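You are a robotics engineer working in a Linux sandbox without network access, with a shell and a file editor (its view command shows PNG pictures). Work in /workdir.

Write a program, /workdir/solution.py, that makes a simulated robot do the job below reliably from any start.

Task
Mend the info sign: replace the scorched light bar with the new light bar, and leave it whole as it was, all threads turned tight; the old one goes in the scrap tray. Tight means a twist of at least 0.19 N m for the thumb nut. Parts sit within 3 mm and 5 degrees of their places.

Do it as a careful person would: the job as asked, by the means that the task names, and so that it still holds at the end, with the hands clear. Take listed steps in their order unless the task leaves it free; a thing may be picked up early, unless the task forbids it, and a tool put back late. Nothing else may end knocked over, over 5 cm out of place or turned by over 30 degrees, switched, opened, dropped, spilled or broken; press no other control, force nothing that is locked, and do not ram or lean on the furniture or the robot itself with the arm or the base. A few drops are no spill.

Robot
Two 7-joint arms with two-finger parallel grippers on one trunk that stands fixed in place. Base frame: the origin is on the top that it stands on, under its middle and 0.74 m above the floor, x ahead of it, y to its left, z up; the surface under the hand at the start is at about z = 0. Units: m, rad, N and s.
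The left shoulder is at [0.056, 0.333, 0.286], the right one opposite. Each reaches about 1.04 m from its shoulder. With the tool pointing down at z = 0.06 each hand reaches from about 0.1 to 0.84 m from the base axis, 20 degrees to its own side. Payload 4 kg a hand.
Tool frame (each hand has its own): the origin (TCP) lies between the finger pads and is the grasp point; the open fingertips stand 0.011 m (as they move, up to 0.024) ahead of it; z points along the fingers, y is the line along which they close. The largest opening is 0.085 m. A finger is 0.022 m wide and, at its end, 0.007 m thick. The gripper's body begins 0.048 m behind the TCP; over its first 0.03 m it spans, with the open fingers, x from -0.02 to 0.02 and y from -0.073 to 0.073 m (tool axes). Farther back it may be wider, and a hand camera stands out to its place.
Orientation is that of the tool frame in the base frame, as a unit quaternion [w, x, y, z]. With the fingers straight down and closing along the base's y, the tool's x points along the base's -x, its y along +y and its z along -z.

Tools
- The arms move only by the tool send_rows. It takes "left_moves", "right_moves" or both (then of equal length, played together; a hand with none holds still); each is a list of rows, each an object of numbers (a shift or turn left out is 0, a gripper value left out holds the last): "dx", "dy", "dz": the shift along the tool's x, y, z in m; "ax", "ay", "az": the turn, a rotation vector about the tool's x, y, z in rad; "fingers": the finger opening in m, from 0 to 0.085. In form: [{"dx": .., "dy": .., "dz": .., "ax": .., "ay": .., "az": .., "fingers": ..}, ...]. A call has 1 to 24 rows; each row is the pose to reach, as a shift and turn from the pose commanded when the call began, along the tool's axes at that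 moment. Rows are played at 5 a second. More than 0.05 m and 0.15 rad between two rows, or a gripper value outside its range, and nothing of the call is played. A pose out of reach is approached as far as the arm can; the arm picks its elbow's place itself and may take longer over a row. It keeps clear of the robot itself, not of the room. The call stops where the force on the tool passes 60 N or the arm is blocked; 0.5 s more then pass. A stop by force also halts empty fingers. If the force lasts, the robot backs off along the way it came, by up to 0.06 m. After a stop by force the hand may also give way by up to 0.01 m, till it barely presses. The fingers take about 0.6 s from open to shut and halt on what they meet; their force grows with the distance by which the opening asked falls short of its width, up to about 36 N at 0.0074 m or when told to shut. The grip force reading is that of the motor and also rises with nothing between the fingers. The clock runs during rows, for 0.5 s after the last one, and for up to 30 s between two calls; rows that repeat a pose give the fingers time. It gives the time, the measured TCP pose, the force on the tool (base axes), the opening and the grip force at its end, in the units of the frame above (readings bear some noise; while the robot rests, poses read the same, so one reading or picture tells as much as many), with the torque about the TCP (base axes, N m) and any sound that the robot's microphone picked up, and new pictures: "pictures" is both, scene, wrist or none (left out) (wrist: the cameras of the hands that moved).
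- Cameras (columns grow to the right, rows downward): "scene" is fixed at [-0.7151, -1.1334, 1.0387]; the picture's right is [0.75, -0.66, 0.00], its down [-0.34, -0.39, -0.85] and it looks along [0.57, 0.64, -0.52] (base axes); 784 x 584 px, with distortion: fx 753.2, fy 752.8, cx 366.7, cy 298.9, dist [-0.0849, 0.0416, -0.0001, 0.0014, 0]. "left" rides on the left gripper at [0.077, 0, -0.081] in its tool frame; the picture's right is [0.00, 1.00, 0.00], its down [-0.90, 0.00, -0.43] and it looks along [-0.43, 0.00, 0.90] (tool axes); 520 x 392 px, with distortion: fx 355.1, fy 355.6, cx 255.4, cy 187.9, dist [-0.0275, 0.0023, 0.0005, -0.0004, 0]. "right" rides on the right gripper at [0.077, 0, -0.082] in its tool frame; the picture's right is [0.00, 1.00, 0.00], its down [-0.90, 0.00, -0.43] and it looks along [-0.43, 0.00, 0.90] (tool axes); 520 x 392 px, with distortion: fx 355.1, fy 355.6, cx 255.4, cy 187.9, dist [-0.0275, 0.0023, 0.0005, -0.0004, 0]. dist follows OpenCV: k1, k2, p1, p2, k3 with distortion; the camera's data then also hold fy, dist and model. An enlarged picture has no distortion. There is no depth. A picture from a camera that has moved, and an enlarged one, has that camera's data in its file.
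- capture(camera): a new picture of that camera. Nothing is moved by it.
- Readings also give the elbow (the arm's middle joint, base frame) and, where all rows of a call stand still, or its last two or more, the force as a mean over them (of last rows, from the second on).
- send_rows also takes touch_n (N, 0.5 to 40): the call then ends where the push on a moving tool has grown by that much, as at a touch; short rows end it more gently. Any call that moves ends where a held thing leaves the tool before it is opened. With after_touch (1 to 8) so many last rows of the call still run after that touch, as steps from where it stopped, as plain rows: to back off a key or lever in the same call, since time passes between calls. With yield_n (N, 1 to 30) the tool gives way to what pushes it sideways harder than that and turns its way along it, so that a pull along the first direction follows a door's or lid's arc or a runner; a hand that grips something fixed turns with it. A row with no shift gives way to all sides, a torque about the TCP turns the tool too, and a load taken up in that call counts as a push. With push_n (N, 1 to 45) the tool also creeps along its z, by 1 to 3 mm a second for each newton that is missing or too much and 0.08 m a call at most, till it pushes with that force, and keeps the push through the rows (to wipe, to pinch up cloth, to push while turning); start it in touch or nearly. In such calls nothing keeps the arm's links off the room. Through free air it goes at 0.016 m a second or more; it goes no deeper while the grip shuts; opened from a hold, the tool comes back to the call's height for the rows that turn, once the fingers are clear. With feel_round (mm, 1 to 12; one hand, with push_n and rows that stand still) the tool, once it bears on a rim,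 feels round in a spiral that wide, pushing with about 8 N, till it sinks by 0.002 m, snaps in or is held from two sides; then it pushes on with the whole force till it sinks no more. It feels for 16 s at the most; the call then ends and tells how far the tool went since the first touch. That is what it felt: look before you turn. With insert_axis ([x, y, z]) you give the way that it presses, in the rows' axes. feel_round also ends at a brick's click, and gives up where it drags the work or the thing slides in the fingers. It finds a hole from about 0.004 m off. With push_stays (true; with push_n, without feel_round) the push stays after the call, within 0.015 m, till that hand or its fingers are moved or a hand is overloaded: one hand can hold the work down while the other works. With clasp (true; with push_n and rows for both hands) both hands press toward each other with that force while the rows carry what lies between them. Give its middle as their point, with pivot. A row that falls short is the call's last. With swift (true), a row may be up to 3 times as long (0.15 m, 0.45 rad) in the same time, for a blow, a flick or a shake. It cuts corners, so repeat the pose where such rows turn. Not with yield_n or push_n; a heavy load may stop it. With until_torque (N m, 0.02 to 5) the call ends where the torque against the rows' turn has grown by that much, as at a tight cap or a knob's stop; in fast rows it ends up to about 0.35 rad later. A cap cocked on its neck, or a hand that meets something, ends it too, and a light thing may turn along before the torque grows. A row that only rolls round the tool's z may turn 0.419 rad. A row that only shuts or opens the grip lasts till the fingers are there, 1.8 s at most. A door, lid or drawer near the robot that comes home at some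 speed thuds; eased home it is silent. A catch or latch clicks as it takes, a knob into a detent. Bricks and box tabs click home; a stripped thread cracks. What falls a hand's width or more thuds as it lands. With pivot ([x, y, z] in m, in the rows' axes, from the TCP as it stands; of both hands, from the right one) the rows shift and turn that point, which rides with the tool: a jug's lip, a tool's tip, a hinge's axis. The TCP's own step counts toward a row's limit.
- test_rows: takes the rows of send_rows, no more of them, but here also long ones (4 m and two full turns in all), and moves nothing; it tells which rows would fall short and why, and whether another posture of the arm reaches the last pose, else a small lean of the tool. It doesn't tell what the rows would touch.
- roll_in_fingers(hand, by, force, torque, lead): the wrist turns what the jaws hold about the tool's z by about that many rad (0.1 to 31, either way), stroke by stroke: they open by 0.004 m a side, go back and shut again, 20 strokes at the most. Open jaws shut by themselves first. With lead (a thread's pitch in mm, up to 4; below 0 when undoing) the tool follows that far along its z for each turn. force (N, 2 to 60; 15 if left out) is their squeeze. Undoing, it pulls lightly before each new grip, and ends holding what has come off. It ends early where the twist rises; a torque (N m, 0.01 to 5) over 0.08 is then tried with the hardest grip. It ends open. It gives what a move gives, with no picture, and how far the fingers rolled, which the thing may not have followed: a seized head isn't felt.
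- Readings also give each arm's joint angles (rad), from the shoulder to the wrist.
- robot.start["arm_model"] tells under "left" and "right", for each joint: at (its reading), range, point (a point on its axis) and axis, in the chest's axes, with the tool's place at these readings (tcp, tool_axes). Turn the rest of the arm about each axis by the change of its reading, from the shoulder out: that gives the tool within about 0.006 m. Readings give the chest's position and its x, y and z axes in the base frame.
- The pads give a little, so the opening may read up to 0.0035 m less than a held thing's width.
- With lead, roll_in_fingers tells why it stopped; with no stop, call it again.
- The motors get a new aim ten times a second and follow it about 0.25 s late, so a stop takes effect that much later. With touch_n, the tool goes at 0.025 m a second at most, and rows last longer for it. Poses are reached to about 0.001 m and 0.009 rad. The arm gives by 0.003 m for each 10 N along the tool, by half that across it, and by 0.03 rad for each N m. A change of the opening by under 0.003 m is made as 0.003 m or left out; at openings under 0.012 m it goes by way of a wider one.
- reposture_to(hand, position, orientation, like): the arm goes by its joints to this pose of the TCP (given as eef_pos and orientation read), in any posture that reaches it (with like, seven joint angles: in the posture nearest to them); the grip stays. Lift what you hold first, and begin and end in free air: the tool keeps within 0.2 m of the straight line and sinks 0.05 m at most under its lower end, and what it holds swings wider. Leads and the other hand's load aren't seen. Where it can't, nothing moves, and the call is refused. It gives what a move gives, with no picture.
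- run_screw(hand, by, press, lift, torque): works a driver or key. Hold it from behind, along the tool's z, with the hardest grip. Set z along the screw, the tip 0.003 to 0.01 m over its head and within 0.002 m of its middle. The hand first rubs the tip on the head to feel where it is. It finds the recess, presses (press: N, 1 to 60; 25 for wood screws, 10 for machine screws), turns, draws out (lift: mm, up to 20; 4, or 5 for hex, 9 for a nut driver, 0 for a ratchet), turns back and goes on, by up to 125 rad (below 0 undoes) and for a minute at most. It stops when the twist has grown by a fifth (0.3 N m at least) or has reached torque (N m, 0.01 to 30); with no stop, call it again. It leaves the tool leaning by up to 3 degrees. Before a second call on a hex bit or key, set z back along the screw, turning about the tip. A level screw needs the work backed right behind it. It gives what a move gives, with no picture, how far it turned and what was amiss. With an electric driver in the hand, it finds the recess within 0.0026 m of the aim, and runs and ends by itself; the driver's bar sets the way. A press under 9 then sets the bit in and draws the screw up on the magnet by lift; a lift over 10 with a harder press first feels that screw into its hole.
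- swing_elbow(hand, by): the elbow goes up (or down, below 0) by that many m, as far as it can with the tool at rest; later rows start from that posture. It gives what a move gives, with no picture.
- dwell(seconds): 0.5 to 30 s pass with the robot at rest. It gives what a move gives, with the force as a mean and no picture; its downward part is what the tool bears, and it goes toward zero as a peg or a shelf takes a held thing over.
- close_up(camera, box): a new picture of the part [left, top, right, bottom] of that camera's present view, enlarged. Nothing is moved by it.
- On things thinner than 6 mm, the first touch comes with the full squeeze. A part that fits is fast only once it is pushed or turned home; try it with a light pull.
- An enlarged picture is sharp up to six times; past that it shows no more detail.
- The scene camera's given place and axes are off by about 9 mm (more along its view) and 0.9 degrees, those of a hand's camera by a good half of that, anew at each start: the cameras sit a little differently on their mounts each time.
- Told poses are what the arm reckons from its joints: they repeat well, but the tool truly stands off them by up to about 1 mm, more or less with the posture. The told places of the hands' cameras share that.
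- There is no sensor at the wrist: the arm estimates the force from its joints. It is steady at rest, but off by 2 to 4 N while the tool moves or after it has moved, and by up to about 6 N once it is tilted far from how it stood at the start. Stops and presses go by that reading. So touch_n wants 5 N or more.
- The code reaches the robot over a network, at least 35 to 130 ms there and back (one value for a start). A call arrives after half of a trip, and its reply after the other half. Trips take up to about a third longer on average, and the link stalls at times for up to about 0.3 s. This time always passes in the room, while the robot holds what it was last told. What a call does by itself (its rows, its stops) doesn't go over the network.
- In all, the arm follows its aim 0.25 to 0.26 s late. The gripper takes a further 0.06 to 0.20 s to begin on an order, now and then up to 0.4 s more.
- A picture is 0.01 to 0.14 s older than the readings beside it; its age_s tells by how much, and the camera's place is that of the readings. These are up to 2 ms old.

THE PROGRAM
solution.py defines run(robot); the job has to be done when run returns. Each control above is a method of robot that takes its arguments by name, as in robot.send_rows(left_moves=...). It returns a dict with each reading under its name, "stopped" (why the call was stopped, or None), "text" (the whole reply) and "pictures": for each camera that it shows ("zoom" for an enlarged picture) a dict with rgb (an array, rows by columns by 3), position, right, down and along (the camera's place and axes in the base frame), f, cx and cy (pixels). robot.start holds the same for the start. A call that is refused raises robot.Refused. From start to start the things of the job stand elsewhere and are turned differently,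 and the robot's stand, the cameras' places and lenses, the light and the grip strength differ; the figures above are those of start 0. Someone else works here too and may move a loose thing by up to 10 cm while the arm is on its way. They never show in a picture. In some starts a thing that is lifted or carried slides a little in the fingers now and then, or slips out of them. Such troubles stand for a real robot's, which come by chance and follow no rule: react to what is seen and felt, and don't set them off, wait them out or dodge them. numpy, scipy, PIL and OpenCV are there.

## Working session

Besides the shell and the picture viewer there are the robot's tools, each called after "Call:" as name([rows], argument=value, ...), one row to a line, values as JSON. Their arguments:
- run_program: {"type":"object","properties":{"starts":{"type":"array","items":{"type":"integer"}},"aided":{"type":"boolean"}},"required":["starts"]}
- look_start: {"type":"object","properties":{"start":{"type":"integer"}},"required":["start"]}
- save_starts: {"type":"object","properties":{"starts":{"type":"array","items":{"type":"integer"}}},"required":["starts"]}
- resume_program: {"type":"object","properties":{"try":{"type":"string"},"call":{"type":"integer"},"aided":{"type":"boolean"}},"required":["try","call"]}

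Start 0 reads:
time_s: 0.0
left_eef_pos: [0.4324, 0.3285, 0.2978]
left_orientation: [-0.001, 0.002, 1.0, 0.0]
left_contact_force: [0.0, 0.1, 0.0]
left_wrist_torque: [0.0, 0.01, 0.0]
left_grip_width: 0.0851
left_grip_force: 0.0
left_joint angles: [-0.934, 0.66, -1.604, 1.67, 0.661, 1.513, 2.419]
left_elbow: [0.201, 0.541, 0.6219]
right_eef_pos: [0.4517, -0.0871, 0.2531]
right_orientation: [0.0, 0.0, 1.0, 0.0]
right_contact_force: [-0.1, 0.0, 0.1]
right_wrist_torque: [0.0, -0.02, 0.0]
right_grip_width: 0.0851
right_grip_force: 0.1
right_joint angles: [0.276, 0.443, -0.415, 1.51, 0.185, 1.227, 2.423]
right_elbow: [0.2331, -0.287, 0.667]
chest position: [0.0001, 0.0, 0.2858]
chest axes: [[1.0, -0.0002, 0.0], [0.0002, 1.0, 0.0], [0.0, 0.0, 1.0]]
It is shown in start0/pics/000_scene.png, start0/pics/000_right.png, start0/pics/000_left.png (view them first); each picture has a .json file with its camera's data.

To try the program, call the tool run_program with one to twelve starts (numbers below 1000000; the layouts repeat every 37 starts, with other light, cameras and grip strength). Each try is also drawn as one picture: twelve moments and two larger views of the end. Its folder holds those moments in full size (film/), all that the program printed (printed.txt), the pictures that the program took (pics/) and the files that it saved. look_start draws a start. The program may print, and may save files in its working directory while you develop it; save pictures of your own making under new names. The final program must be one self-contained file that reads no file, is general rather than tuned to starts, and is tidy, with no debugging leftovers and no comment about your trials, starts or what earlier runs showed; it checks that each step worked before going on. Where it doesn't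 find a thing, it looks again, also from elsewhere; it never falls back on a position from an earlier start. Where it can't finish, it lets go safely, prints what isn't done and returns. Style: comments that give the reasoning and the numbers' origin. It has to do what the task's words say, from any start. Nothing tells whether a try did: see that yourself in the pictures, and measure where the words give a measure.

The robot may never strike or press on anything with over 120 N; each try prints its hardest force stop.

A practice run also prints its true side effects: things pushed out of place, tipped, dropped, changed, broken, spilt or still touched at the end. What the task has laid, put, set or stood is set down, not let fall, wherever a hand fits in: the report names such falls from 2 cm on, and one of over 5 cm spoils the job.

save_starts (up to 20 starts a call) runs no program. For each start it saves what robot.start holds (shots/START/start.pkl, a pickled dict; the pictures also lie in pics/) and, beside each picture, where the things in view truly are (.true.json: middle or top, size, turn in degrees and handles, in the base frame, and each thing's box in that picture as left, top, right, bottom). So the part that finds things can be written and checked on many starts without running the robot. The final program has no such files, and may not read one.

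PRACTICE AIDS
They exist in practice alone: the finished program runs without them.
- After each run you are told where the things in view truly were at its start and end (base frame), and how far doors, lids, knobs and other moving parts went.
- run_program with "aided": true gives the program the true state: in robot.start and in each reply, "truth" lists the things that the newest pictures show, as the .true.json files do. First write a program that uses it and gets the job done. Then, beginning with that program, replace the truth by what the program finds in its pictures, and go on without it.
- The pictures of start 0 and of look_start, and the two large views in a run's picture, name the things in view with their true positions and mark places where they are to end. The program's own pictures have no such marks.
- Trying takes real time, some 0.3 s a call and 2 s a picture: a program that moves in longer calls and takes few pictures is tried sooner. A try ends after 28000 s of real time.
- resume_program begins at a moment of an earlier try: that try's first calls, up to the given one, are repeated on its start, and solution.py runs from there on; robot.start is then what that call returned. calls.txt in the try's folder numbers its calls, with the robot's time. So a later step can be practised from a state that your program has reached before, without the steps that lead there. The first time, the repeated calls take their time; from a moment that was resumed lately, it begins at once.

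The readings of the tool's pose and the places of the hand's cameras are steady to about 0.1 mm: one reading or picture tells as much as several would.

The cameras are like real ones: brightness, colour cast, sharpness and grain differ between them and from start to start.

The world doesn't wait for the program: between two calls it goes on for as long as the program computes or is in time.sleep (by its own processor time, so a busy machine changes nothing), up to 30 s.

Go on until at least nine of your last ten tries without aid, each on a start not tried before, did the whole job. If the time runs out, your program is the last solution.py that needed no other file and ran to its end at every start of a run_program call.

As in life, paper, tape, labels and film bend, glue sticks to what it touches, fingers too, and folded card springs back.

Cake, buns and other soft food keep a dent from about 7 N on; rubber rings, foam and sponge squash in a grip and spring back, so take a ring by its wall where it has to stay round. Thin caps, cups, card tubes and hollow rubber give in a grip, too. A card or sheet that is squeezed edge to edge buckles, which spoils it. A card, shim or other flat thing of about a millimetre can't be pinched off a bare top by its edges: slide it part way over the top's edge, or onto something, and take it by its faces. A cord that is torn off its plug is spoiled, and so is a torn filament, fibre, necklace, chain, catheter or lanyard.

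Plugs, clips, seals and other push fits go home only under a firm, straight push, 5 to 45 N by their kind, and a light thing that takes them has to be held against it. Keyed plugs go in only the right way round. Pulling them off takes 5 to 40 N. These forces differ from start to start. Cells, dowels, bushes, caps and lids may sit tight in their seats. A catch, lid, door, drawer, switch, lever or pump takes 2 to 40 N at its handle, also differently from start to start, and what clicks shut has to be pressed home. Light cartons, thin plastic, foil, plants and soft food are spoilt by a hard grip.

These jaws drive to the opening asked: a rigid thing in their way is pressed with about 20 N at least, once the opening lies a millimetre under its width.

```bash
cd /workdir; ls -laR . | head -50; cat start0/pics/*.json; nproc; python3 -c "import sys, cv2, scipy, numpy; print(sys.version, cv2.__version__, scipy.__version__, numpy.__version__)"
```

```text
.:
total 16
drwxr-xr-x  4 agent agent 4096 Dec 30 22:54 .
drwxr-xr-x 22 root  root  4096 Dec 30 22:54 ..
drwxr-xr-x  2 agent agent 4096 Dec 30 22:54 pics
drwxr-xr-x  3 agent agent 4096 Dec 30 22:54 start0

./pics:
total 8
drwxr-xr-x 2 agent agent 4096 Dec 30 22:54 .
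drwxr-xr-x 4 agent agent 4096 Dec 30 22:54 ..

./start0:
total 12
drwxr-xr-x 3 agent agent 4096 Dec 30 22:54 .
drwxr-xr-x 4 agent agent 4096 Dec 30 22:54 ..
drwxr-xr-x 2 agent agent 4096 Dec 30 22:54 pics

./start0/pics:
total 1164
drwxr-xr-x 2 agent agent   4096 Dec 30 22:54 .
drwxr-xr-x 3 agent agent   4096 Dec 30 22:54 ..
-rw-r--r-- 1 agent agent    274 Jan  1  1970 000_left.json
-rw-r--r-- 1 agent agent 282201 Jan  1  1970 000_left.png
-rw-r--r-- 1 agent agent    272 Jan  1  1970 000_right.json
-rw-r--r-- 1 agent agent 228127 Jan  1  1970 000_right.png
-rw-r--r-- 1 agent agent    278 Jan  1  1970 000_scene.json
-rw-r--r-- 1 agent agent 658117 Jan  1  1970 000_scene.png
{"position": [0.3552, 0.3296, 0.3793], "right": [0.0036, 1.0, 0.0013], "down": [0.9026, -0.0038, 0.4304], "along": [0.4304, -0.0003, -0.9026], "f": 355.1, "cx": 255.4, "cy": 187.9, "fy": 355.6, "dist": [-0.0275, 0.0023, 0.0005, -0.0004, 0], "model": "radial", "age_s": 0.04}{"position": [0.3748, -0.0867, 0.3339], "right": [0.0014, 1.0, 0.001], "down": [0.902, -0.0018, 0.4318], "along": [0.4318, 0.0003, -0.902], "f": 355.1, "cx": 255.4, "cy": 187.9, "fy": 355.6, "dist": [-0.0275, 0.0023, 0.0005, -0.0004, 0], "model": "radial", "age_s": 0.036}{"position": [-0.7151, -1.1334, 1.0387], "right": [0.7493, -0.6622, 0.0], "down": [-0.3443, -0.3896, -0.8542], "along": [0.5657, 0.6401, -0.5199], "f": 753.2, "cx": 366.7, "cy": 298.9, "fy": 752.8, "dist": [-0.0849, 0.0416, -0.0001, 0.0014, 0], "model": "radial", "age_s": 0.07}2
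3.13.15 (main, Aug  5 2026, 12:25:43) [GCC 15.3.0] 4.12.0 1.16.1 2.3.5
```

View /workdir/start0/pics/000_scene.png

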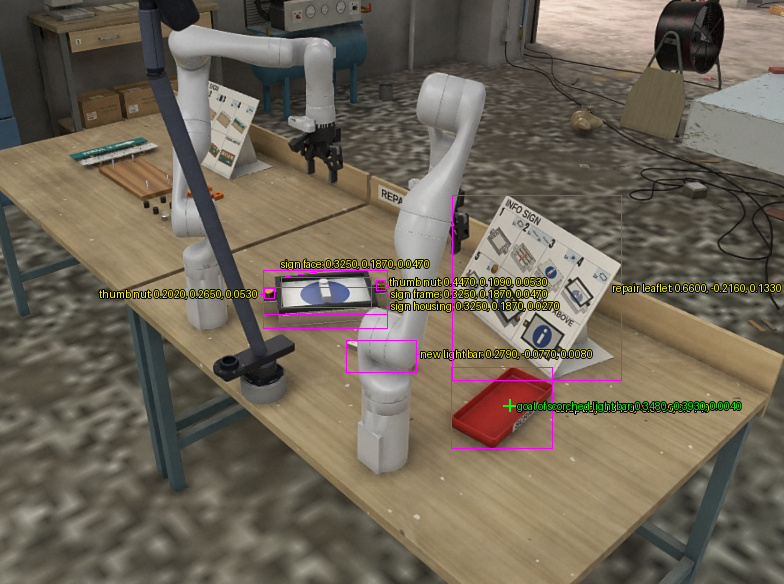

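View /workdir/start0/pics/000_right.png

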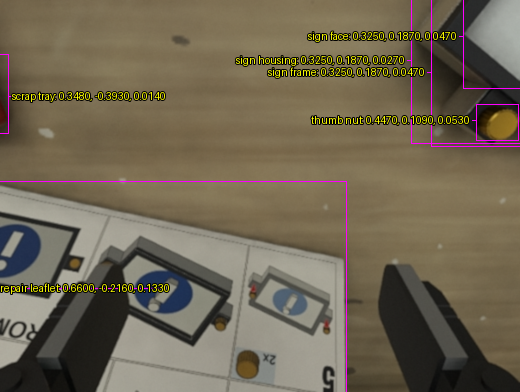

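View /workdir/start0/pics/000_left.png

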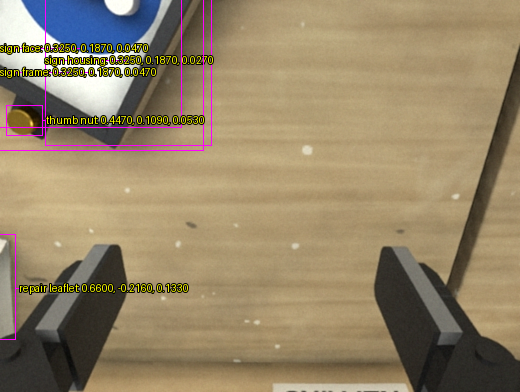

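Call:
save_starts(starts=[0,1,2,3,4,5,6,7,8,9,10,11,12,13,14,15,16,17,18,19])

```text
shots/0: start.pkl, pics/000_scene.true.json, pics/000_right.true.json, pics/000_left.true.json
shots/1: start.pkl, pics/000_scene.true.json, pics/000_right.true.json, pics/000_left.true.json
shots/2: start.pkl, pics/000_scene.true.json, pics/000_right.true.json, pics/000_left.true.json
shots/3: start.pkl, pics/000_scene.true.json, pics/000_right.true.json, pics/000_left.true.json
shots/4: start.pkl, pics/000_scene.true.json, pics/000_right.true.json, pics/000_left.true.json
shots/5: start.pkl, pics/000_scene.true.json, pics/000_right.true.json, pics/000_left.true.json
shots/6: start.pkl, pics/000_scene.true.json, pics/000_right.true.json, pics/000_left.true.json
shots/7: start.pkl, pics/000_scene.true.json, pics/000_right.true.json, pics/000_left.true.json
shots/8: start.pkl, pics/000_scene.true.json, pics/000_right.true.json, pics/000_left.true.json
shots/9: start.pkl, pics/000_scene.true.json, pics/000_right.true.json, pics/000_left.true.json
shots/10: start.pkl, pics/000_scene.true.json, pics/000_right.true.json, pics/000_left.true.json
shots/11: start.pkl, pics/000_scene.true.json, pics/000_right.true.json, pics/000_left.true.json
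shots/12: start.pkl, pics/000_scene.true.json, pics/000_right.true.json, pics/000_left.true.json
shots/13: start.pkl, pics/000_scene.true.json, pics/000_right.true.json, pics/000_left.true.json
shots/14: start.pkl, pics/000_scene.true.json, pics/000_right.true.json, pics/000_left.true.json
shots/15: start.pkl, pics/000_scene.true.json, pics/000_right.true.json, pics/000_left.true.json
shots/16: start.pkl, pics/000_scene.true.json, pics/000_right.true.json, pics/000_left.true.json
shots/17: start.pkl, pics/000_scene.true.json, pics/000_right.true.json, pics/000_left.true.json
shots/18: start.pkl, pics/000_scene.true.json, pics/000_right.true.json, pics/000_left.true.json
shots/19: start.pkl, pics/000_scene.true.json, pics/000_right.true.json, pics/000_left.true.json
```

Call:
look_start(start=1)

```text
time_s: 0.0
left_eef_pos: [0.4584, 0.2921, 0.3353]
left_orientation: [0.0, 0.0, 1.0, 0.0]
left_contact_force: [-0.2, 0.1, -0.1]
left_wrist_torque: [0.0, -0.04, -0.01]
left_grip_width: 0.0853
left_grip_force: 0.0
left_joint angles: [-0.668, 0.407, -1.122, 1.497, 0.365, 1.468, 2.681]
left_elbow: [0.1809, 0.4371, 0.6751]
right_eef_pos: [0.453, -0.0787, 0.297]
right_orientation: [0.001, -0.001, 1.0, 0.001]
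right_contact_force: [0.0, 0.0, 0.1]
right_wrist_torque: [-0.01, 0.0, 0.0]
right_grip_width: 0.0853
right_grip_force: 0.1
right_joint angles: [0.328, 0.415, -0.365, 1.393, 0.148, 1.358, 2.447]
right_elbow: [0.2211, -0.2812, 0.672]
chest position: [0.0, -0.0001, 0.2858]
chest axes: [[1.0, 0.0, 0.0], [0.0, 1.0, 0.0], [0.0, 0.0, 1.0]]
pictures: runs/002_start1/pics/000_scene.png, runs/002_start1/pics/000_right.png, runs/002_start1/pics/000_left.png
```

```bash
cd /workdir; cat shots/0/pics/000_scene.true.json; echo; python3 -c "
import pickle
d=pickle.load(open('shots/0/start.pkl','rb'))
for k,v in d.items():
    if k=='pictures':
        for c,p in v.items(): print(c,{a:(b if a!='rgb' else b.shape) for a,b in p.items()})
    else: print(k,':',v)
"; ls shots/0/pics
```

```text
{"time_s": 0.0, "things": [{"name": "sign housing", "centre": [0.325, 0.187, 0.027], "size": [0.32, 0.17, 0.054], "yaw": -32.0, "tilt": 0, "foot_top_z": [0.0, 0.054], "box": [263, 287, 387, 328]}, {"name": "new light bar", "centre": [0.279, -0.077, 0.008], "size": [0.18, 0.018, 0.015], "yaw": -74.0, "tilt": 0, "foot_top_z": [0.0, 0.015], "box": [346, 340, 416, 372]}, {"name": "sign face", "centre": [0.325, 0.187, 0.047], "size": [0.243, 0.163, 0.022], "yaw": -32.0, "tilt": 0, "foot_top_z": [0.036, 0.058], "box": [281, 277, 371, 307]}, {"name": "sign frame", "centre": [0.325, 0.187, 0.047], "size": [0.32, 0.17, 0.013], "yaw": -32.0, "tilt": 0, "foot_top_z": [0.04, 0.053], "box": [263, 270, 387, 314]}, {"name": "thumb nut", "centre": [0.202, 0.265, 0.053], "size": [0.025, 0.025, 0.016], "yaw": -32.0, "tilt": 0, "foot_top_z": [0.045, 0.061], "box": [264, 288, 274, 298]}, {"name": "thumb nut", "centre": [0.447, 0.109, 0.053], "size": [0.025, 0.025, 0.016], "yaw": -32.0, "tilt": 0, "foot_top_z": [0.045,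 0.061], "box": [376, 280, 385, 290]}, {"name": "scrap", "top": [0.348, -0.393, 0.004], "size": [0.234, 0.104], "yaw": 7.0}, {"name": "repair leaflet", "centre": [0.66, -0.216, 0.133], "size": [0.42, 0.193, 0.265], "yaw": -104.0, "tilt": 0, "foot_top_z": [0.0, 0.265], "box": [452, 195, 621, 380]}, {"name": "scrap tray", "centre": [0.348, -0.393, 0.014], "size": [0.24, 0.11, 0.028], "yaw": 7.0, "tilt": 0, "foot_top_z": [0.0, 0.028], "box": [451, 367, 552, 448]}]}
stopped : None
text : time_s: 0.0
left_eef_pos: [0.4324, 0.3285, 0.2978]
left_orientation: [-0.001, 0.002, 1.0, 0.0]
left_contact_force: [0.0, 0.1, 0.0]
left_wrist_torque: [0.0, 0.01, 0.0]
left_grip_width: 0.0851
left_grip_force: 0.0
left_joint angles: [-0.934, 0.66, -1.604, 1.67, 0.661, 1.513, 2.419]
left_elbow: [0.201, 0.541, 0.6219]
right_eef_pos: [0.4517, -0.0871, 0.2531]
right_orientation: [0.0, 0.0, 1.0, 0.0]
right_contact_force: [-0.1, 0.0, 0.1]
right_wrist_torque: [0.0, -0.02, 0.0]
right_grip_width: 0.0851
right_grip_force: 0.1
right_joint angles: [0.276, 0.443, -0.415, 1.51, 0.185, 1.227, 2.423]
right_elbow: [0.2331, -0.287, 0.667]
chest position: [0.0001, 0.0, 0.2858]
chest axes: [[1.0, -0.0002, 0.0], [0.0002, 1.0, 0.0], [0.0, 0.0, 1.0]]
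time_s : 0.0
left_eef_pos : [0.4324, 0.3285, 0.2978]
left_orientation : [-0.001, 0.002, 1.0, 0.0]
left_contact_force : [0.0, 0.1, 0.0]
left_wrist_torque : [0.0, 0.01, 0.0]
left_grip_width : 0.0851
left_grip_force : 0.0
left_joint angles : [-0.934, 0.66, -1.604, 1.67, 0.661, 1.513, 2.419]
left_elbow : [0.201, 0.541, 0.6219]
right_eef_pos : [0.4517, -0.0871, 0.2531]
right_orientation : [0.0, 0.0, 1.0, 0.0]
right_contact_force : [-0.1, 0.0, 0.1]
right_wrist_torque : [0.0, -0.02, 0.0]
right_grip_width : 0.0851
right_grip_force : 0.1
right_joint angles : [0.276, 0.443, -0.415, 1.51, 0.185, 1.227, 2.423]
right_elbow : [0.2331, -0.287, 0.667]
chest position : [0.0001, 0.0, 0.2858]
chest axes : [[1.0, -0.0002, 0.0], [0.0002, 1.0, 0.0], [0.0, 0.0, 1.0]]
scene {'position': array([-0.7151, -1.1334,  1.0387]), 'right': array([ 0.7493, -0.6622,  0.    ]), 'down': array([-0.3443, -0.3896, -0.8542]), 'along': array([ 0.5657,  0.6401, -0.5199]), 'f': 753.2, 'cx': 366.7, 'cy': 298.9, 'fy': 752.8, 'dist': array([-0.0849,  0.0416, -0.0001,  0.0014,  0.    ]), 'model': 'radial', 'age_s': 0.07, 'rgb': (584, 784, 3)}
right {'position': array([ 0.3748, -0.0867,  0.3339]), 'right': array([0.0014, 1.    , 0.001 ]), 'down': array([ 0.902 , -0.0018,  0.4318]), 'along': array([ 4.318e-01,  3.000e-04, -9.020e-01]), 'f': 355.1, 'cx': 255.4, 'cy': 187.9, 'fy': 355.6, 'dist': array([-0.0275,  0.0023,  0.0005, -0.0004,  0.    ]), 'model': 'radial', 'age_s': 0.036, 'rgb': (392, 520, 3)}
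left {'position': array([0.3552, 0.3296, 0.3793]), 'right': array([0.0036, 1.    , 0.0013]), 'down': array([ 0.9026, -0.0038,  0.4304]), 'along': array([ 4.304e-01, -3.000e-04, -9.026e-01]), 'f': 355.1, 'cx': 255.4, 'cy': 187.9, 'fy': 355.6, 'dist': array([-0.0275,  0.0023,  0.0005, -0.0004,  0.    ]), 'model': 'radial', 'age_s': 0.04, 'rgb': (392, 520, 3)}
arm_model : {'left': {'at': [-0.93358, 0.66043, -1.60396, 1.67098, 0.66131, 1.5132, 2.41955], 'range': [[-3.05433, 3.05433], [-2.19911, 2.19911], [-3.05433, 3.05433], [0.03491, 2.53073], [-3.05433, 3.05433], [-2.04204, 2.04204], [-3.05433, 3.05433]], 'point': [[0.06, 0.33, -0.1283], [0.0557, 0.3332, 0.0], [0.1273, 0.4407, 0.1662], [0.201, 0.5405, 0.3362], [0.3536, 0.3987, 0.3279], [0.4326, 0.3284, 0.3217], [0.4323, 0.3284, 0.1542]], 'axis': [[0.0, 0.0, -1.0], [-0.8038, 0.5949, 0.0], [0.365, 0.4931, 0.7897], [0.4962, 0.6147, -0.6131], [0.7473, -0.6619, -0.0588], [0.663, 0.7486, 0.0], [-0.0009, 0.0008, -1.0]], 'slides': [False, False, False, False, False, False, False], 'tcp': [0.4322, 0.3286, 0.0122], 'tool_axes': [[-1.0, 0.0027, 0.0009], [0.0027, 1.0, 0.0008], [-0.0009, 0.0008, -1.0]]}, 'right': {'at': [0.27559, 0.44244, -0.41591, 1.51041, 0.18448, 1.22697, 2.42287], 'range': [[-3.05433, 3.05433], [-2.19911, 2.19911], [-3.05433, 3.05433], [0.03491, 2.53073], [-3.05433, 3.05433], [-2.04204, 2.04204], [-3.05433, 3.05433]], 'point': [[0.06, -0.33, -0.1283], [0.0615, -0.3352, 0.0], [0.1499, -0.3168, 0.1902], [0.2327, -0.2873, 0.3814], [0.3767, -0.1532, 0.3124], [0.4517, -0.0874, 0.2767], [0.4517, -0.0872, 0.1093]], 'axis': [[0.0, 0.0, 1.0], [-0.2721, 0.9623, 0.0], [-0.412, -0.1165, -0.9037], [-0.6003, 0.7809, 0.173], [-0.7091, -0.6197, 0.3364], [-0.6579, 0.7531, 0.0002], [-0.0005, -0.0007, 1.0]], 'slides': [False, False,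 False, False, False, False, False], 'tcp': [0.4517, -0.0871, -0.0328], 'tool_axes': [[-1.0, 0.0006, -0.0005], [0.0006, 1.0, 0.0007], [0.0005, 0.0007, -1.0]]}}
000_left.json
000_left.png
000_left.true.json
000_right.json
000_right.png
000_right.true.json
000_scene.json
000_scene.png
000_scene.true.json
```

View /workdir/runs/002_start1/pics/000_scene.png

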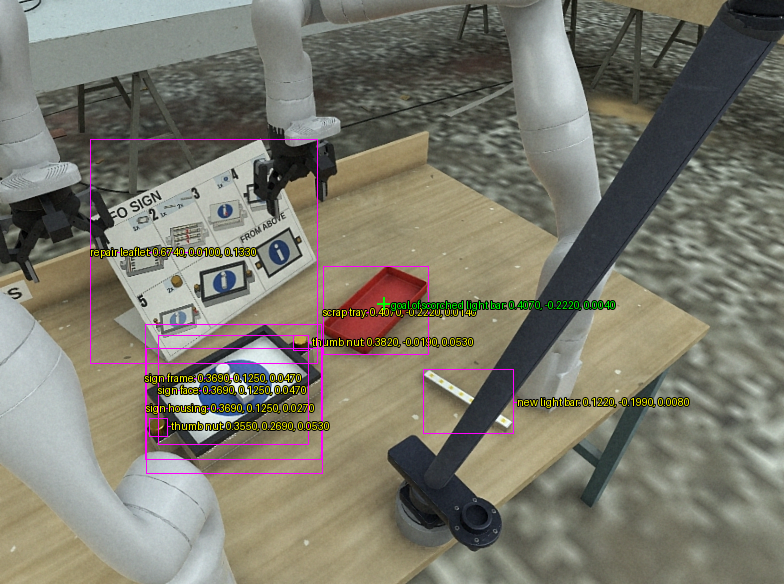

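Call:
save_starts(starts=[20,21,22,23,24,25,26,27,28,29,30,31,32,33,34,35,36])

```text
shots/20: start.pkl, pics/000_scene.true.json, pics/000_right.true.json, pics/000_left.true.json
shots/21: start.pkl, pics/000_scene.true.json, pics/000_right.true.json, pics/000_left.true.json
shots/22: start.pkl, pics/000_scene.true.json, pics/000_right.true.json, pics/000_left.true.json
shots/23: start.pkl, pics/000_scene.true.json, pics/000_right.true.json, pics/000_left.true.json
shots/24: start.pkl, pics/000_scene.true.json, pics/000_right.true.json, pics/000_left.true.json
shots/25: start.pkl, pics/000_scene.true.json, pics/000_right.true.json, pics/000_left.true.json
shots/26: start.pkl, pics/000_scene.true.json, pics/000_right.true.json, pics/000_left.true.json
shots/27: start.pkl, pics/000_scene.true.json, pics/000_right.true.json, pics/000_left.true.json
shots/28: start.pkl, pics/000_scene.true.json, pics/000_right.true.json, pics/000_left.true.json
shots/29: start.pkl, pics/000_scene.true.json, pics/000_right.true.json, pics/000_left.true.json
shots/30: start.pkl, pics/000_scene.true.json, pics/000_right.true.json, pics/000_left.true.json
shots/31: start.pkl, pics/000_scene.true.json, pics/000_right.true.json, pics/000_left.true.json
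shots/32: start.pkl, pics/000_scene.true.json, pics/000_right.true.json, pics/000_left.true.json
shots/33: start.pkl, pics/000_scene.true.json, pics/000_right.true.json, pics/000_left.true.json
shots/34: start.pkl, pics/000_scene.true.json, pics/000_right.true.json, pics/000_left.true.json
shots/35: start.pkl, pics/000_scene.true.json, pics/000_right.true.json, pics/000_left.true.json
shots/36: start.pkl, pics/000_scene.true.json, pics/000_right.true.json, pics/000_left.true.json
```

```bash
cd /workdir; mkdir -p dev; cat > dev/survey.py <<'E'
import json,pickle,glob,numpy as np
from PIL import Image, ImageDraw
for s in range(37):
    try: d=pickle.load(open(f'shots/{s}/start.pkl','rb'))
    except: continue
    T={}
    for c in ['scene','left','right']:
        for t in json.load(open(f'shots/{s}/pics/000_{c}.true.json'))['things']:
            T[(t['name'],tuple(t.get('centre',t.get('top'))))]=t
    print(s,'cam',d['pictures']['scene']['position'],d['pictures']['scene']['f'], 'L',d['left_eef_pos'],'R',d['right_eef_pos'])
    for k,t in T.items():
        if t['name'] in('sign frame','scrap'): continue
        print('    ',t['name'],k[1],t['size'],t['yaw'])
E
python3 dev/survey.py | head -150
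```

```text
0 cam [-0.7151 -1.1334  1.0387] 753.2 L [0.4324, 0.3285, 0.2978] R [0.4517, -0.0871, 0.2531]
     sign housing (0.325, 0.187, 0.027) [0.32, 0.17, 0.054] -32.0
     new light bar (0.279, -0.077, 0.008) [0.18, 0.018, 0.015] -74.0
     sign face (0.325, 0.187, 0.047) [0.243, 0.163, 0.022] -32.0
     thumb nut (0.202, 0.265, 0.053) [0.025, 0.025, 0.016] -32.0
     thumb nut (0.447, 0.109, 0.053) [0.025, 0.025, 0.016] -32.0
     repair leaflet (0.66, -0.216, 0.133) [0.42, 0.193, 0.265] -104.0
     scrap tray (0.348, -0.393, 0.014) [0.24, 0.11, 0.028] 7.0
1 cam [-0.2774  0.3357  0.7908] 564.5 L [0.4584, 0.2921, 0.3353] R [0.453, -0.0787, 0.297]
     sign housing (0.369, 0.125, 0.027) [0.32, 0.17, 0.054] -85.0
     new light bar (0.122, -0.199, 0.008) [0.18, 0.018, 0.015] 11.0
     sign face (0.369, 0.125, 0.047) [0.243, 0.163, 0.022] -85.0
     thumb nut (0.355, 0.269, 0.053) [0.025, 0.025, 0.016] -85.0
     thumb nut (0.382, -0.019, 0.053) [0.025, 0.025, 0.016] -85.0
     repair leaflet (0.674, 0.01, 0.133) [0.42, 0.193, 0.265] -76.0
     scrap tray (0.407, -0.222, 0.014) [0.24, 0.11, 0.028] 108.0
2 cam [-0.3357  0.5283  1.042 ] 753.2 L [0.5409, 0.0538, 0.3359] R [0.4904, -0.4299, 0.2536]
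     sign housing (0.34, 0.006, 0.027) [0.32, 0.17, 0.054] -83.0
     new light bar (0.095, -0.218, 0.008) [0.18, 0.018, 0.015] 13.0
     sign face (0.34, 0.006, 0.047) [0.243, 0.163, 0.022] -83.0
     thumb nut (0.322, 0.15, 0.053) [0.025, 0.025, 0.016] -83.0
     thumb nut (0.357, -0.138, 0.053) [0.025, 0.025, 0.016] -83.0
     repair leaflet (0.607, -0.051, 0.133) [0.42, 0.193, 0.265] -84.0
     scrap tray (0.253, -0.471, 0.014) [0.24, 0.11, 0.028] 15.0
3 cam [-0.0716 -0.2134  1.022 ] 527.4 L [0.4863, 0.2432, 0.3272] R [0.4292, -0.1654, 0.3014]
     sign housing (0.337, 0.112, 0.027) [0.32, 0.17, 0.054] -97.0
     new light bar (0.171, -0.212, 0.008) [0.18, 0.018, 0.015] -157.0
     sign face (0.337, 0.112, 0.047) [0.243, 0.163, 0.022] -97.0
     thumb nut (0.353, 0.257, 0.053) [0.025, 0.025, 0.016] -97.0
     thumb nut (0.32, -0.032, 0.053) [0.025, 0.025, 0.016] -97.0
     scrap tray (0.425, -0.32, 0.014) [0.24, 0.11, 0.028] -114.0
     repair leaflet (0.713, 0.101, 0.133) [0.42, 0.193, 0.265] -85.0
4 cam [-0.2071  0.309   0.7266] 585.4 L [0.5386, -0.0709, 0.3076] R [0.4607, -0.5287, 0.3193]
     sign housing (0.271, -0.049, 0.027) [0.32, 0.17, 0.054] -111.0
     new light bar (0.167, -0.421, 0.008) [0.18, 0.018, 0.015] 78.0
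     sign face (0.271, -0.049, 0.047) [0.243, 0.163, 0.022] -111.0
     thumb nut (0.324, 0.086, 0.053) [0.025, 0.025, 0.016] -111.0
     thumb nut (0.218, -0.184, 0.053) [0.025, 0.025, 0.016] -111.0
     repair leaflet (0.667, -0.158, 0.133) [0.42, 0.193, 0.265] -74.0
     scrap tray (0.384, -0.421, 0.014) [0.24, 0.11, 0.028] -128.0
5 cam [-0.2551 -0.2612  0.8995] 579.9 L [0.4548, 0.5992, 0.2622] R [0.3749, 0.0338, 0.3347]
     sign housing (0.305, 0.221, 0.027) [0.32, 0.17, 0.054] -34.0
     new light bar (0.113, -0.143, 0.008) [0.18, 0.018, 0.015] 148.0
     sign face (0.305, 0.221, 0.047) [0.243, 0.163, 0.022] -34.0
     thumb nut (0.185, 0.303, 0.053) [0.025, 0.025, 0.016] -34.0
     thumb nut (0.425, 0.14, 0.053) [0.025, 0.025, 0.016] -34.0
     scrap tray (0.394, -0.181, 0.014) [0.24, 0.11, 0.028] -172.0
     repair leaflet (0.684, 0.028, 0.133) [0.42, 0.193, 0.265] -101.0
6 cam [-0.1118  0.4524  0.6264] 621.7 L [0.3741, -0.0367, 0.2689] R [0.4165, -0.5488, 0.2984]
     sign housing (0.245, -0.045, 0.027) [0.32, 0.17, 0.054] -27.0
     new light bar (0.333, -0.324, 0.008) [0.18, 0.018, 0.015] 9.0
     sign face (0.245, -0.045, 0.047) [0.243, 0.163, 0.022] -27.0
     thumb nut (0.116, 0.02, 0.053) [0.025, 0.025, 0.016] -27.0
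     thumb nut (0.375, -0.11, 0.053) [0.025, 0.025, 0.016] -27.0
     repair leaflet (0.569, -0.245, 0.133) [0.42, 0.193, 0.265] -89.0
     scrap tray (0.232, -0.548, 0.014) [0.24, 0.11, 0.028] -13.0
7 cam [-0.1445  0.3793  0.8969] 688.6 L [0.3904, 0.2429, 0.3211] R [0.4513, -0.0907, 0.2675]
     sign housing (0.301, 0.121, 0.027) [0.32, 0.17, 0.054] -109.0
     new light bar (0.113, -0.133, 0.008) [0.18, 0.018, 0.015] 22.0
     sign face (0.301, 0.121, 0.047) [0.243, 0.163, 0.022] -109.0
     thumb nut (0.347, 0.258, 0.053) [0.025, 0.025, 0.016] -109.0
     thumb nut (0.254, -0.017, 0.053) [0.025, 0.025, 0.016] -109.0
     repair leaflet (0.663, -0.12, 0.133) [0.42, 0.193, 0.265] -92.0
     scrap tray (0.363, -0.221, 0.014) [0.24, 0.11, 0.028] -23.0
8 cam [ 0.2279 -0.9009  0.9144] 518.0 L [0.3746, -0.0323, 0.2768] R [0.4647, -0.4866, 0.3266]
     sign housing (0.259, -0.134, 0.027) [0.32, 0.17, 0.054] -87.0
     new light bar (0.227, -0.647, 0.008) [0.18, 0.018, 0.015] 66.0
     sign face (0.259, -0.134, 0.047) [0.243, 0.163, 0.022] -87.0
     thumb nut (0.252, 0.011, 0.053) [0.025, 0.025, 0.016] -87.0
     thumb nut (0.267, -0.278, 0.053) [0.025, 0.025, 0.016] -87.0
     scrap tray (0.35, -0.591, 0.014) [0.24, 0.11, 0.028] -86.0
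     repair leaflet (0.622, -0.246, 0.133) [0.42, 0.193, 0.265] -72.0
9 cam [ 0.1852 -0.0377  1.0843] 493.9 L [0.4486, 0.3068, 0.3108] R [0.3747, -0.0277, 0.2781]
     sign housing (0.342, 0.19, 0.027) [0.32, 0.17, 0.054] -25.0
     new light bar (0.232, -0.197, 0.008) [0.18, 0.018, 0.015] 117.0
     sign face (0.342, 0.19, 0.047) [0.243, 0.163, 0.022] -25.0
     thumb nut (0.211, 0.253, 0.053) [0.025, 0.025, 0.016] -25.0
     thumb nut (0.473, 0.128, 0.053) [0.025, 0.025, 0.016] -25.0
     scrap tray (0.456, -0.216, 0.014) [0.24, 0.11, 0.028] 148.0
     repair leaflet (0.727, 0.14, 0.133) [0.42, 0.193, 0.265] -92.0
10 cam [-0.1078  0.1965  0.8378] 563.9 L [0.5376, -0.0794, 0.2907] R [0.4265, -0.4991, 0.2872]
     sign housing (0.288, -0.102, 0.027) [0.32, 0.17, 0.054] -51.0
     sign face (0.288, -0.102, 0.047) [0.243, 0.163, 0.022] -51.0
     thumb nut (0.198, 0.012, 0.053) [0.025, 0.025, 0.016] -51.0
     thumb nut (0.379, -0.215, 0.053) [0.025, 0.025, 0.016] -51.0
     repair leaflet (0.644, -0.242, 0.133) [0.42, 0.193, 0.265] -94.0
     scrap tray (0.386, -0.525, 0.014) [0.24, 0.11, 0.028] 108.0
11 cam [ 1.1303 -0.3055  0.8848] 598.0 L [0.4468, 0.1077, 0.2635] R [0.3552, -0.2914, 0.3389]
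     sign housing (0.473, -0.125, 0.027) [0.32, 0.17, 0.054] 71.0
     new light bar (0.746, -0.097, 0.008) [0.18, 0.018, 0.015] 103.0
     sign face (0.473, -0.125, 0.047) [0.243, 0.163, 0.022] 71.0
     thumb nut (0.425, -0.262, 0.053) [0.025, 0.025, 0.016] 71.0
     thumb nut (0.522, 0.011, 0.053) [0.025, 0.025, 0.016] 71.0
     repair leaflet (0.699, 0.322, 0.133) [0.42, 0.193, 0.265] -2.0
     scrap tray (0.763, 0.089, 0.014) [0.24, 0.11, 0.028] -168.0
12 cam [-0.2    -1.4916  1.2002] 753.2 L [0.3763, -0.0096, 0.2654] R [0.4032, -0.48, 0.2806]
     sign housing (0.334, -0.128, 0.027) [0.32, 0.17, 0.054] -34.0
     new light bar (0.176, -0.511, 0.008) [0.18, 0.018, 0.015] -108.0
     sign face (0.334, -0.128, 0.047) [0.243, 0.163, 0.022] -34.0
     thumb nut (0.213, -0.047, 0.053) [0.025, 0.025, 0.016] -34.0
     thumb nut (0.454, -0.208, 0.053) [0.025, 0.025, 0.016] -34.0
     scrap tray (0.435, -0.475, 0.014) [0.24, 0.11, 0.028] 94.0
     repair leaflet (0.696, -0.123, 0.133) [0.42, 0.193, 0.265] -85.0
13 cam [ 0.2537 -0.6334  0.8027] 552.4 L [0.4404, 0.3185, 0.3118] R [0.3735, -0.0457, 0.3192]
     sign housing (0.296, 0.168, 0.027) [0.32, 0.17, 0.054] -126.0
     new light bar (0.197, -0.233, 0.008) [0.18, 0.018, 0.015] 104.0
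     sign face (0.296, 0.168, 0.047) [0.243, 0.163, 0.022] -126.0
     thumb nut (0.382, 0.285, 0.053) [0.025, 0.025, 0.016] -126.0
     thumb nut (0.211, 0.051, 0.053) [0.025, 0.025, 0.016] -126.0
     scrap tray (0.354, -0.24, 0.014) [0.24, 0.11, 0.028] -122.0
     repair leaflet (0.68, -0.029, 0.133) [0.42, 0.193, 0.265] -76.0
14 cam [-0.1316  0.3076  0.8422] 633.0 L [0.5416, 0.0484, 0.3359] R [0.5244, -0.4593, 0.2688]
     sign housing (0.432, -0.092, 0.027) [0.32, 0.17, 0.054] -82.0
     new light bar (0.219, -0.164, 0.008) [0.18, 0.018, 0.015] -49.0
     sign face (0.432, -0.092, 0.047) [0.243, 0.163, 0.022] -82.0
     thumb nut (0.412, 0.051, 0.053) [0.025, 0.025, 0.016] -82.0
     thumb nut (0.452, -0.236, 0.053) [0.025, 0.025, 0.016] -82.0
     repair leaflet (0.696, -0.012, 0.133) [0.42, 0.193, 0.265] -97.0
     scrap tray (0.274, -0.45, 0.014) [0.24, 0.11, 0.028] 100.0
15 cam [ 0.0755 -1.0667  0.6829] 563.0 L [0.4527, -0.0801, 0.3536] R [0.3623, -0.5636, 0.3534]
     sign housing (0.257, -0.05, 0.027) [0.32, 0.17, 0.054] -121.0
     new light bar (0.147, -0.626, 0.008) [0.18, 0.018, 0.015] -47.0
     sign face (0.257, -0.05, 0.047) [0.243, 0.163, 0.022] -121.0
     thumb nut (0.331, 0.075, 0.053) [0.025, 0.025, 0.016] -121.0
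     thumb nut (0.183, -0.175, 0.053) [0.025, 0.025, 0.016] -121.0
     repair leaflet (0.57, -0.174, 0.133) [0.42, 0.193, 0.265] -78.0
     scrap tray (0.266, -0.346, 0.014) [0.24, 0.11, 0.028] -177.0
16 cam [ 0.0021 -0.1387  1.0233] 574.4 L [0.4164, 0.1948, 0.3511] R [0.4507, -0.0936, 0.2631]
     sign housing (0.352, 0.152, 0.027) [0.32, 0.17, 0.054] -102.0
     new light bar (0.265, -0.278, 0.008) [0.18, 0.018, 0.015] -114.0
     sign face (0.352, 0.152, 0.047) [0.243, 0.163, 0.022] -102.0
     thumb nut (0.382, 0.294, 0.053) [0.025, 0.025, 0.016] -102.0
     thumb nut (0.322, 0.01, 0.053) [0.025, 0.025, 0.016] -102.0
     repair leaflet (0.678, 0.01, 0.133) [0.42, 0.193, 0.265] -91.0
     scrap tray (0.428, -0.283, 0.014) [0.24, 0.11, 0.028] -103.0
17 cam [-0.4674  0.5727  0.8317] 753.2 L [0.543, -0.0135, 0.349] R [0.4019, -0.4357, 0.2859]
     sign housing (0.281, -0.065, 0.027) [0.32, 0.17, 0.054] -37.0
     new light bar (0.233, -0.369, 0.008) [0.18, 0.018, 0.015] 138.0
     sign face (0.281, -0.065, 0.047) [0.243, 0.163, 0.022] -37.0
     thumb nut (0.165, 0.022, 0.053) [0.025, 0.025, 0.016] -37.0
     thumb nut (0.397, -0.151, 0.053) [0.025, 0.025, 0.016] -37.0
     scrap tray (0.426, -0.378, 0.014) [0.24, 0.11, 0.028] -85.0
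     repair leaflet (0.632, -0.078, 0.133) [0.42, 0.193, 0.265] -93.0
18 cam [0.0249 0.315  0.7655] 573.6 L [0.5406, -0.0536, 0.2854] R [0.4279, -0.4784, 0.2954]
     sign housing (0.245, -0.098, 0.027) [0.32, 0.17, 0.054] -107.0
     new light bar (0.31, -0.341, 0.008) [0.18, 0.018, 0.015] -165.0
     sign face (0.245, -0.098, 0.047) [0.243, 0.163, 0.022] -107.0
     thumb nut (0.287, 0.04, 0.053) [0.025, 0.025, 0.016] -107.0
     thumb nut (0.203, -0.237, 0.053) [0.025, 0.025, 0.016] -107.0
     repair leaflet (0.607, -0.233, 0.133) [0.42, 0.193, 0.265] -83.0
```

```bash
cd /workdir; cat > dev/survey.py <<'E'
import json,pickle,glob,numpy as np
from PIL import Image, ImageDraw
ims=[]
for s in range(37):
    d=pickle.load(open(f'shots/{s}/start.pkl','rb'))
    T={}
    for c in ['scene','left','right']:
        for t in json.load(open(f'shots/{s}/pics/000_{c}.true.json'))['things']:
            T[t['name']]=t
    def f(n):
        if n not in T: return n[:4]+' ---'
        t=T[n]; return '%s (%.2f %.2f) %4d'%(n[:5],*t['centre'][:2],t['yaw'])
    print(s,f('sign housing'),f('new light bar'),f('scrap tray'),f('repair leaflet'),'L',np.round(d['left_eef_pos'],2),'R',np.round(d['right_eef_pos'],2), set(T)-{'sign housing','new light bar','scrap tray','repair leaflet','sign face','sign frame','thumb nut','scrap'} or '', d['chest position'][2])
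    im=Image.fromarray(d['pictures']['scene']['rgb']).resize((490,365)); ImageDraw.Draw(im).text((5,5),str(s),fill=(255,255,0)); ims.append(im)
for k in range(0,37,12):
    sh=Image.new('RGB',(490*4,365*3))
    for i,im in enumerate(ims[k:k+12]): sh.paste(im,(490*(i%4),365*(i//4)))
    sh.save(f'dev/sheet{k//12}.jpg',quality=90)
E
python3 dev/survey.py
```

```text
0 sign  (0.33 0.19)  -32 new l (0.28 -0.08)  -74 scrap (0.35 -0.39)    7 repai (0.66 -0.22) -104 L [0.43 0.33 0.3 ] R [ 0.45 -0.09  0.25]  0.2858
1 sign  (0.37 0.12)  -85 new l (0.12 -0.20)   11 scrap (0.41 -0.22)  108 repai (0.67 0.01)  -76 L [0.46 0.29 0.34] R [ 0.45 -0.08  0.3 ]  0.2858
2 sign  (0.34 0.01)  -83 new l (0.10 -0.22)   13 scrap (0.25 -0.47)   15 repai (0.61 -0.05)  -84 L [0.54 0.05 0.34] R [ 0.49 -0.43  0.25]  0.2858
3 sign  (0.34 0.11)  -97 new l (0.17 -0.21) -157 scrap (0.42 -0.32) -114 repai (0.71 0.10)  -85 L [0.49 0.24 0.33] R [ 0.43 -0.17  0.3 ]  0.2856
4 sign  (0.27 -0.05) -111 new l (0.17 -0.42)   78 scrap (0.38 -0.42) -128 repai (0.67 -0.16)  -74 L [ 0.54 -0.07  0.31] R [ 0.46 -0.53  0.32]  0.2858
5 sign  (0.30 0.22)  -34 new l (0.11 -0.14)  148 scrap (0.39 -0.18) -172 repai (0.68 0.03) -101 L [0.45 0.6  0.26] R [0.37 0.03 0.33]  0.2858
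6 sign  (0.24 -0.04)  -27 new l (0.33 -0.32)    9 scrap (0.23 -0.55)  -13 repai (0.57 -0.24)  -89 L [ 0.37 -0.04  0.27] R [ 0.42 -0.55  0.3 ]  0.2859
7 sign  (0.30 0.12) -109 new l (0.11 -0.13)   22 scrap (0.36 -0.22)  -23 repai (0.66 -0.12)  -92 L [0.39 0.24 0.32] R [ 0.45 -0.09  0.27]  0.2858
8 sign  (0.26 -0.13)  -87 new l (0.23 -0.65)   66 scrap (0.35 -0.59)  -86 repai (0.62 -0.25)  -72 L [ 0.37 -0.03  0.28] R [ 0.46 -0.49  0.33]  0.2857
9 sign  (0.34 0.19)  -25 new l (0.23 -0.20)  117 scrap (0.46 -0.22)  148 repai (0.73 0.14)  -92 L [0.45 0.31 0.31] R [ 0.37 -0.03  0.28]  0.2858
10 sign  (0.29 -0.10)  -51 new  --- scrap (0.39 -0.53)  108 repai (0.64 -0.24)  -94 L [ 0.54 -0.08  0.29] R [ 0.43 -0.5   0.29]  0.2858
11 sign  (0.47 -0.12)   71 new l (0.75 -0.10)  103 scrap (0.76 0.09) -168 repai (0.70 0.32)   -2 L [0.45 0.11 0.26] R [ 0.36 -0.29  0.34]  0.2854
12 sign  (0.33 -0.13)  -34 new l (0.18 -0.51) -108 scrap (0.43 -0.47)   94 repai (0.70 -0.12)  -85 L [ 0.38 -0.01  0.27] R [ 0.4  -0.48  0.28]  0.2859
13 sign  (0.30 0.17) -126 new l (0.20 -0.23)  104 scrap (0.35 -0.24) -122 repai (0.68 -0.03)  -76 L [0.44 0.32 0.31] R [ 0.37 -0.05  0.32]  0.2859
14 sign  (0.43 -0.09)  -82 new l (0.22 -0.16)  -49 scrap (0.27 -0.45)  100 repai (0.70 -0.01)  -97 L [0.54 0.05 0.34] R [ 0.52 -0.46  0.27]  0.2859
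15 sign  (0.26 -0.05) -121 new l (0.15 -0.63)  -47 scrap (0.27 -0.35) -177 repai (0.57 -0.17)  -78 L [ 0.45 -0.08  0.35] R [ 0.36 -0.56  0.35]  0.2857
16 sign  (0.35 0.15) -102 new l (0.27 -0.28) -114 scrap (0.43 -0.28) -103 repai (0.68 0.01)  -91 L [0.42 0.19 0.35] R [ 0.45 -0.09  0.26]  0.2858
17 sign  (0.28 -0.07)  -37 new l (0.23 -0.37)  138 scrap (0.43 -0.38)  -85 repai (0.63 -0.08)  -93 L [ 0.54 -0.01  0.35] R [ 0.4  -0.44  0.29]  0.2857
18 sign  (0.24 -0.10) -107 new l (0.31 -0.34) -165 scrap (0.31 -0.48)  -10 repai (0.61 -0.23)  -83 L [ 0.54 -0.05  0.29] R [ 0.43 -0.48  0.3 ]  0.2858
19 sign  (0.34 0.01) -107 new l (0.23 -0.31) -140 scrap (0.40 -0.34)  -86 repai (0.63 -0.11)  -81 L [0.46 0.06 0.25] R [ 0.47 -0.28  0.35]  0.2857
20 sign  (0.36 0.19) -146 new l (0.08 -0.11)  -93 scrap (0.34 -0.25)   98 repai (0.66 0.08)  -90 L [0.36 0.29 0.34] R [ 0.37 -0.05  0.29]  0.2857
21 sign  (0.34 -0.21)  -66 new l (0.19 -0.58)    9 scrap (0.42 -0.56) -103 repai (0.66 -0.17) -101 L [ 0.45 -0.08  0.33] R [ 0.44 -0.55  0.26]  0.2857
22 sign  (0.27 -0.05) -138 new l (0.17 -0.58)  -74 scrap (0.40 -0.50)  -90 repai (0.60 -0.21) -100 L [ 0.38 -0.03  0.25] R [ 0.36 -0.51  0.33]  0.2858
23 sign  (0.36 -0.06)  -66 new l (0.29 -0.39)   45 scrap (0.51 -0.39) -105 repai (0.63 -0.00)  -92 L [0.46 0.05 0.26] R [ 0.42 -0.35  0.33]  0.2856
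24 sign  (0.41 0.21)  -91 new l (0.09 -0.14)   71 scrap (0.37 -0.11)  -81 repai (0.69 0.09)  -97 L [0.48 0.4  0.3 ] R [0.38 0.01 0.35]  0.2857
25 sign  (0.31 -0.10)  -57 new l (0.16 -0.40)   71 scrap (0.46 -0.50)   82 repai (0.68 -0.33)  -84 L [ 0.54 -0.02  0.3 ] R [ 0.32 -0.49  0.24]  0.2858
26 sign  (0.42 -0.05) -119 new l (0.25 -0.37)  135 scrap (0.45 -0.46)  -66 repai (0.73 -0.16)  -90 L [0.54 0.05 0.28] R [ 0.36 -0.29  0.33]  0.2858
27 sign  (0.28 0.18) -110 new l (0.15 -0.11)  -39 scrap (0.44 -0.23)  -87 repai (0.63 0.06)  -87 L [0.46 0.47 0.34] R [ 0.45 -0.07  0.25]  0.2858
28 sign  (0.38 0.10)  -82 new l (0.17 -0.15)   81 scrap (0.44 -0.26)  137 repai (0.66 0.12)  -87 L [0.42 0.18 0.34] R [ 0.44 -0.14  0.28]  0.2858
29 sign  (0.27 -0.07) -134 new l (0.22 -0.47) -152 scrap (0.39 -0.44)  -91 repai (0.67 -0.09)  -92 L [ 0.38 -0.03  0.26] R [ 0.47 -0.59  0.27]  0.286
30 sign  (0.37 0.08)  -68 new l (0.12 -0.18)   55 scrap (0.37 -0.26)  -64 repai (0.64 -0.02)  -88 L [0.42 0.19 0.3 ] R [ 0.44 -0.13  0.3 ]  0.2859
31 sign  (0.42 0.16)  -99 new l (0.22 -0.09)  -26 scrap (0.41 -0.28)  -88 repai (0.67 0.01)  -87 L [0.46 0.3  0.29] R [ 0.37 -0.06  0.3 ]  0.2859
32 sign  (0.40 0.07) -110 new l (0.15 -0.19) -175 scrap (0.43 -0.25)   -1 repai (0.69 -0.01)  -94 L [0.42 0.18 0.34] R [ 0.42 -0.18  0.33]  0.2857
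33 sign  (0.40 0.18)  -58 new l (0.17 -0.25)  -96 scrap (0.46 -0.17)  115 repai (0.70 0.11)  -98 L [0.44 0.33 0.35] R [ 0.46 -0.03  0.25]  0.2858
34 sign  (0.31 0.13) -154 new l (0.15 -0.21)   88 scrap (0.40 -0.25)  -69 repai (0.70 0.09) -100 L [0.45 0.3  0.25] R [ 0.44 -0.14  0.25]  0.2858
35 sign  (0.26 0.07)  -39 new l (0.23 -0.27)  -86 scrap (0.41 -0.34)   49 repai (0.66 0.10)  -84 L [0.44 0.13 0.29] R [ 0.49 -0.24  0.26]  0.286
36 sign  (0.31 0.27) -121 new l (0.20 -0.23)  177 scrap (0.36 -0.07)  -36 repai (0.71 0.11)  -88 L [0.45 0.6  0.25] R [0.37 0.06 0.28]  0.2859
```

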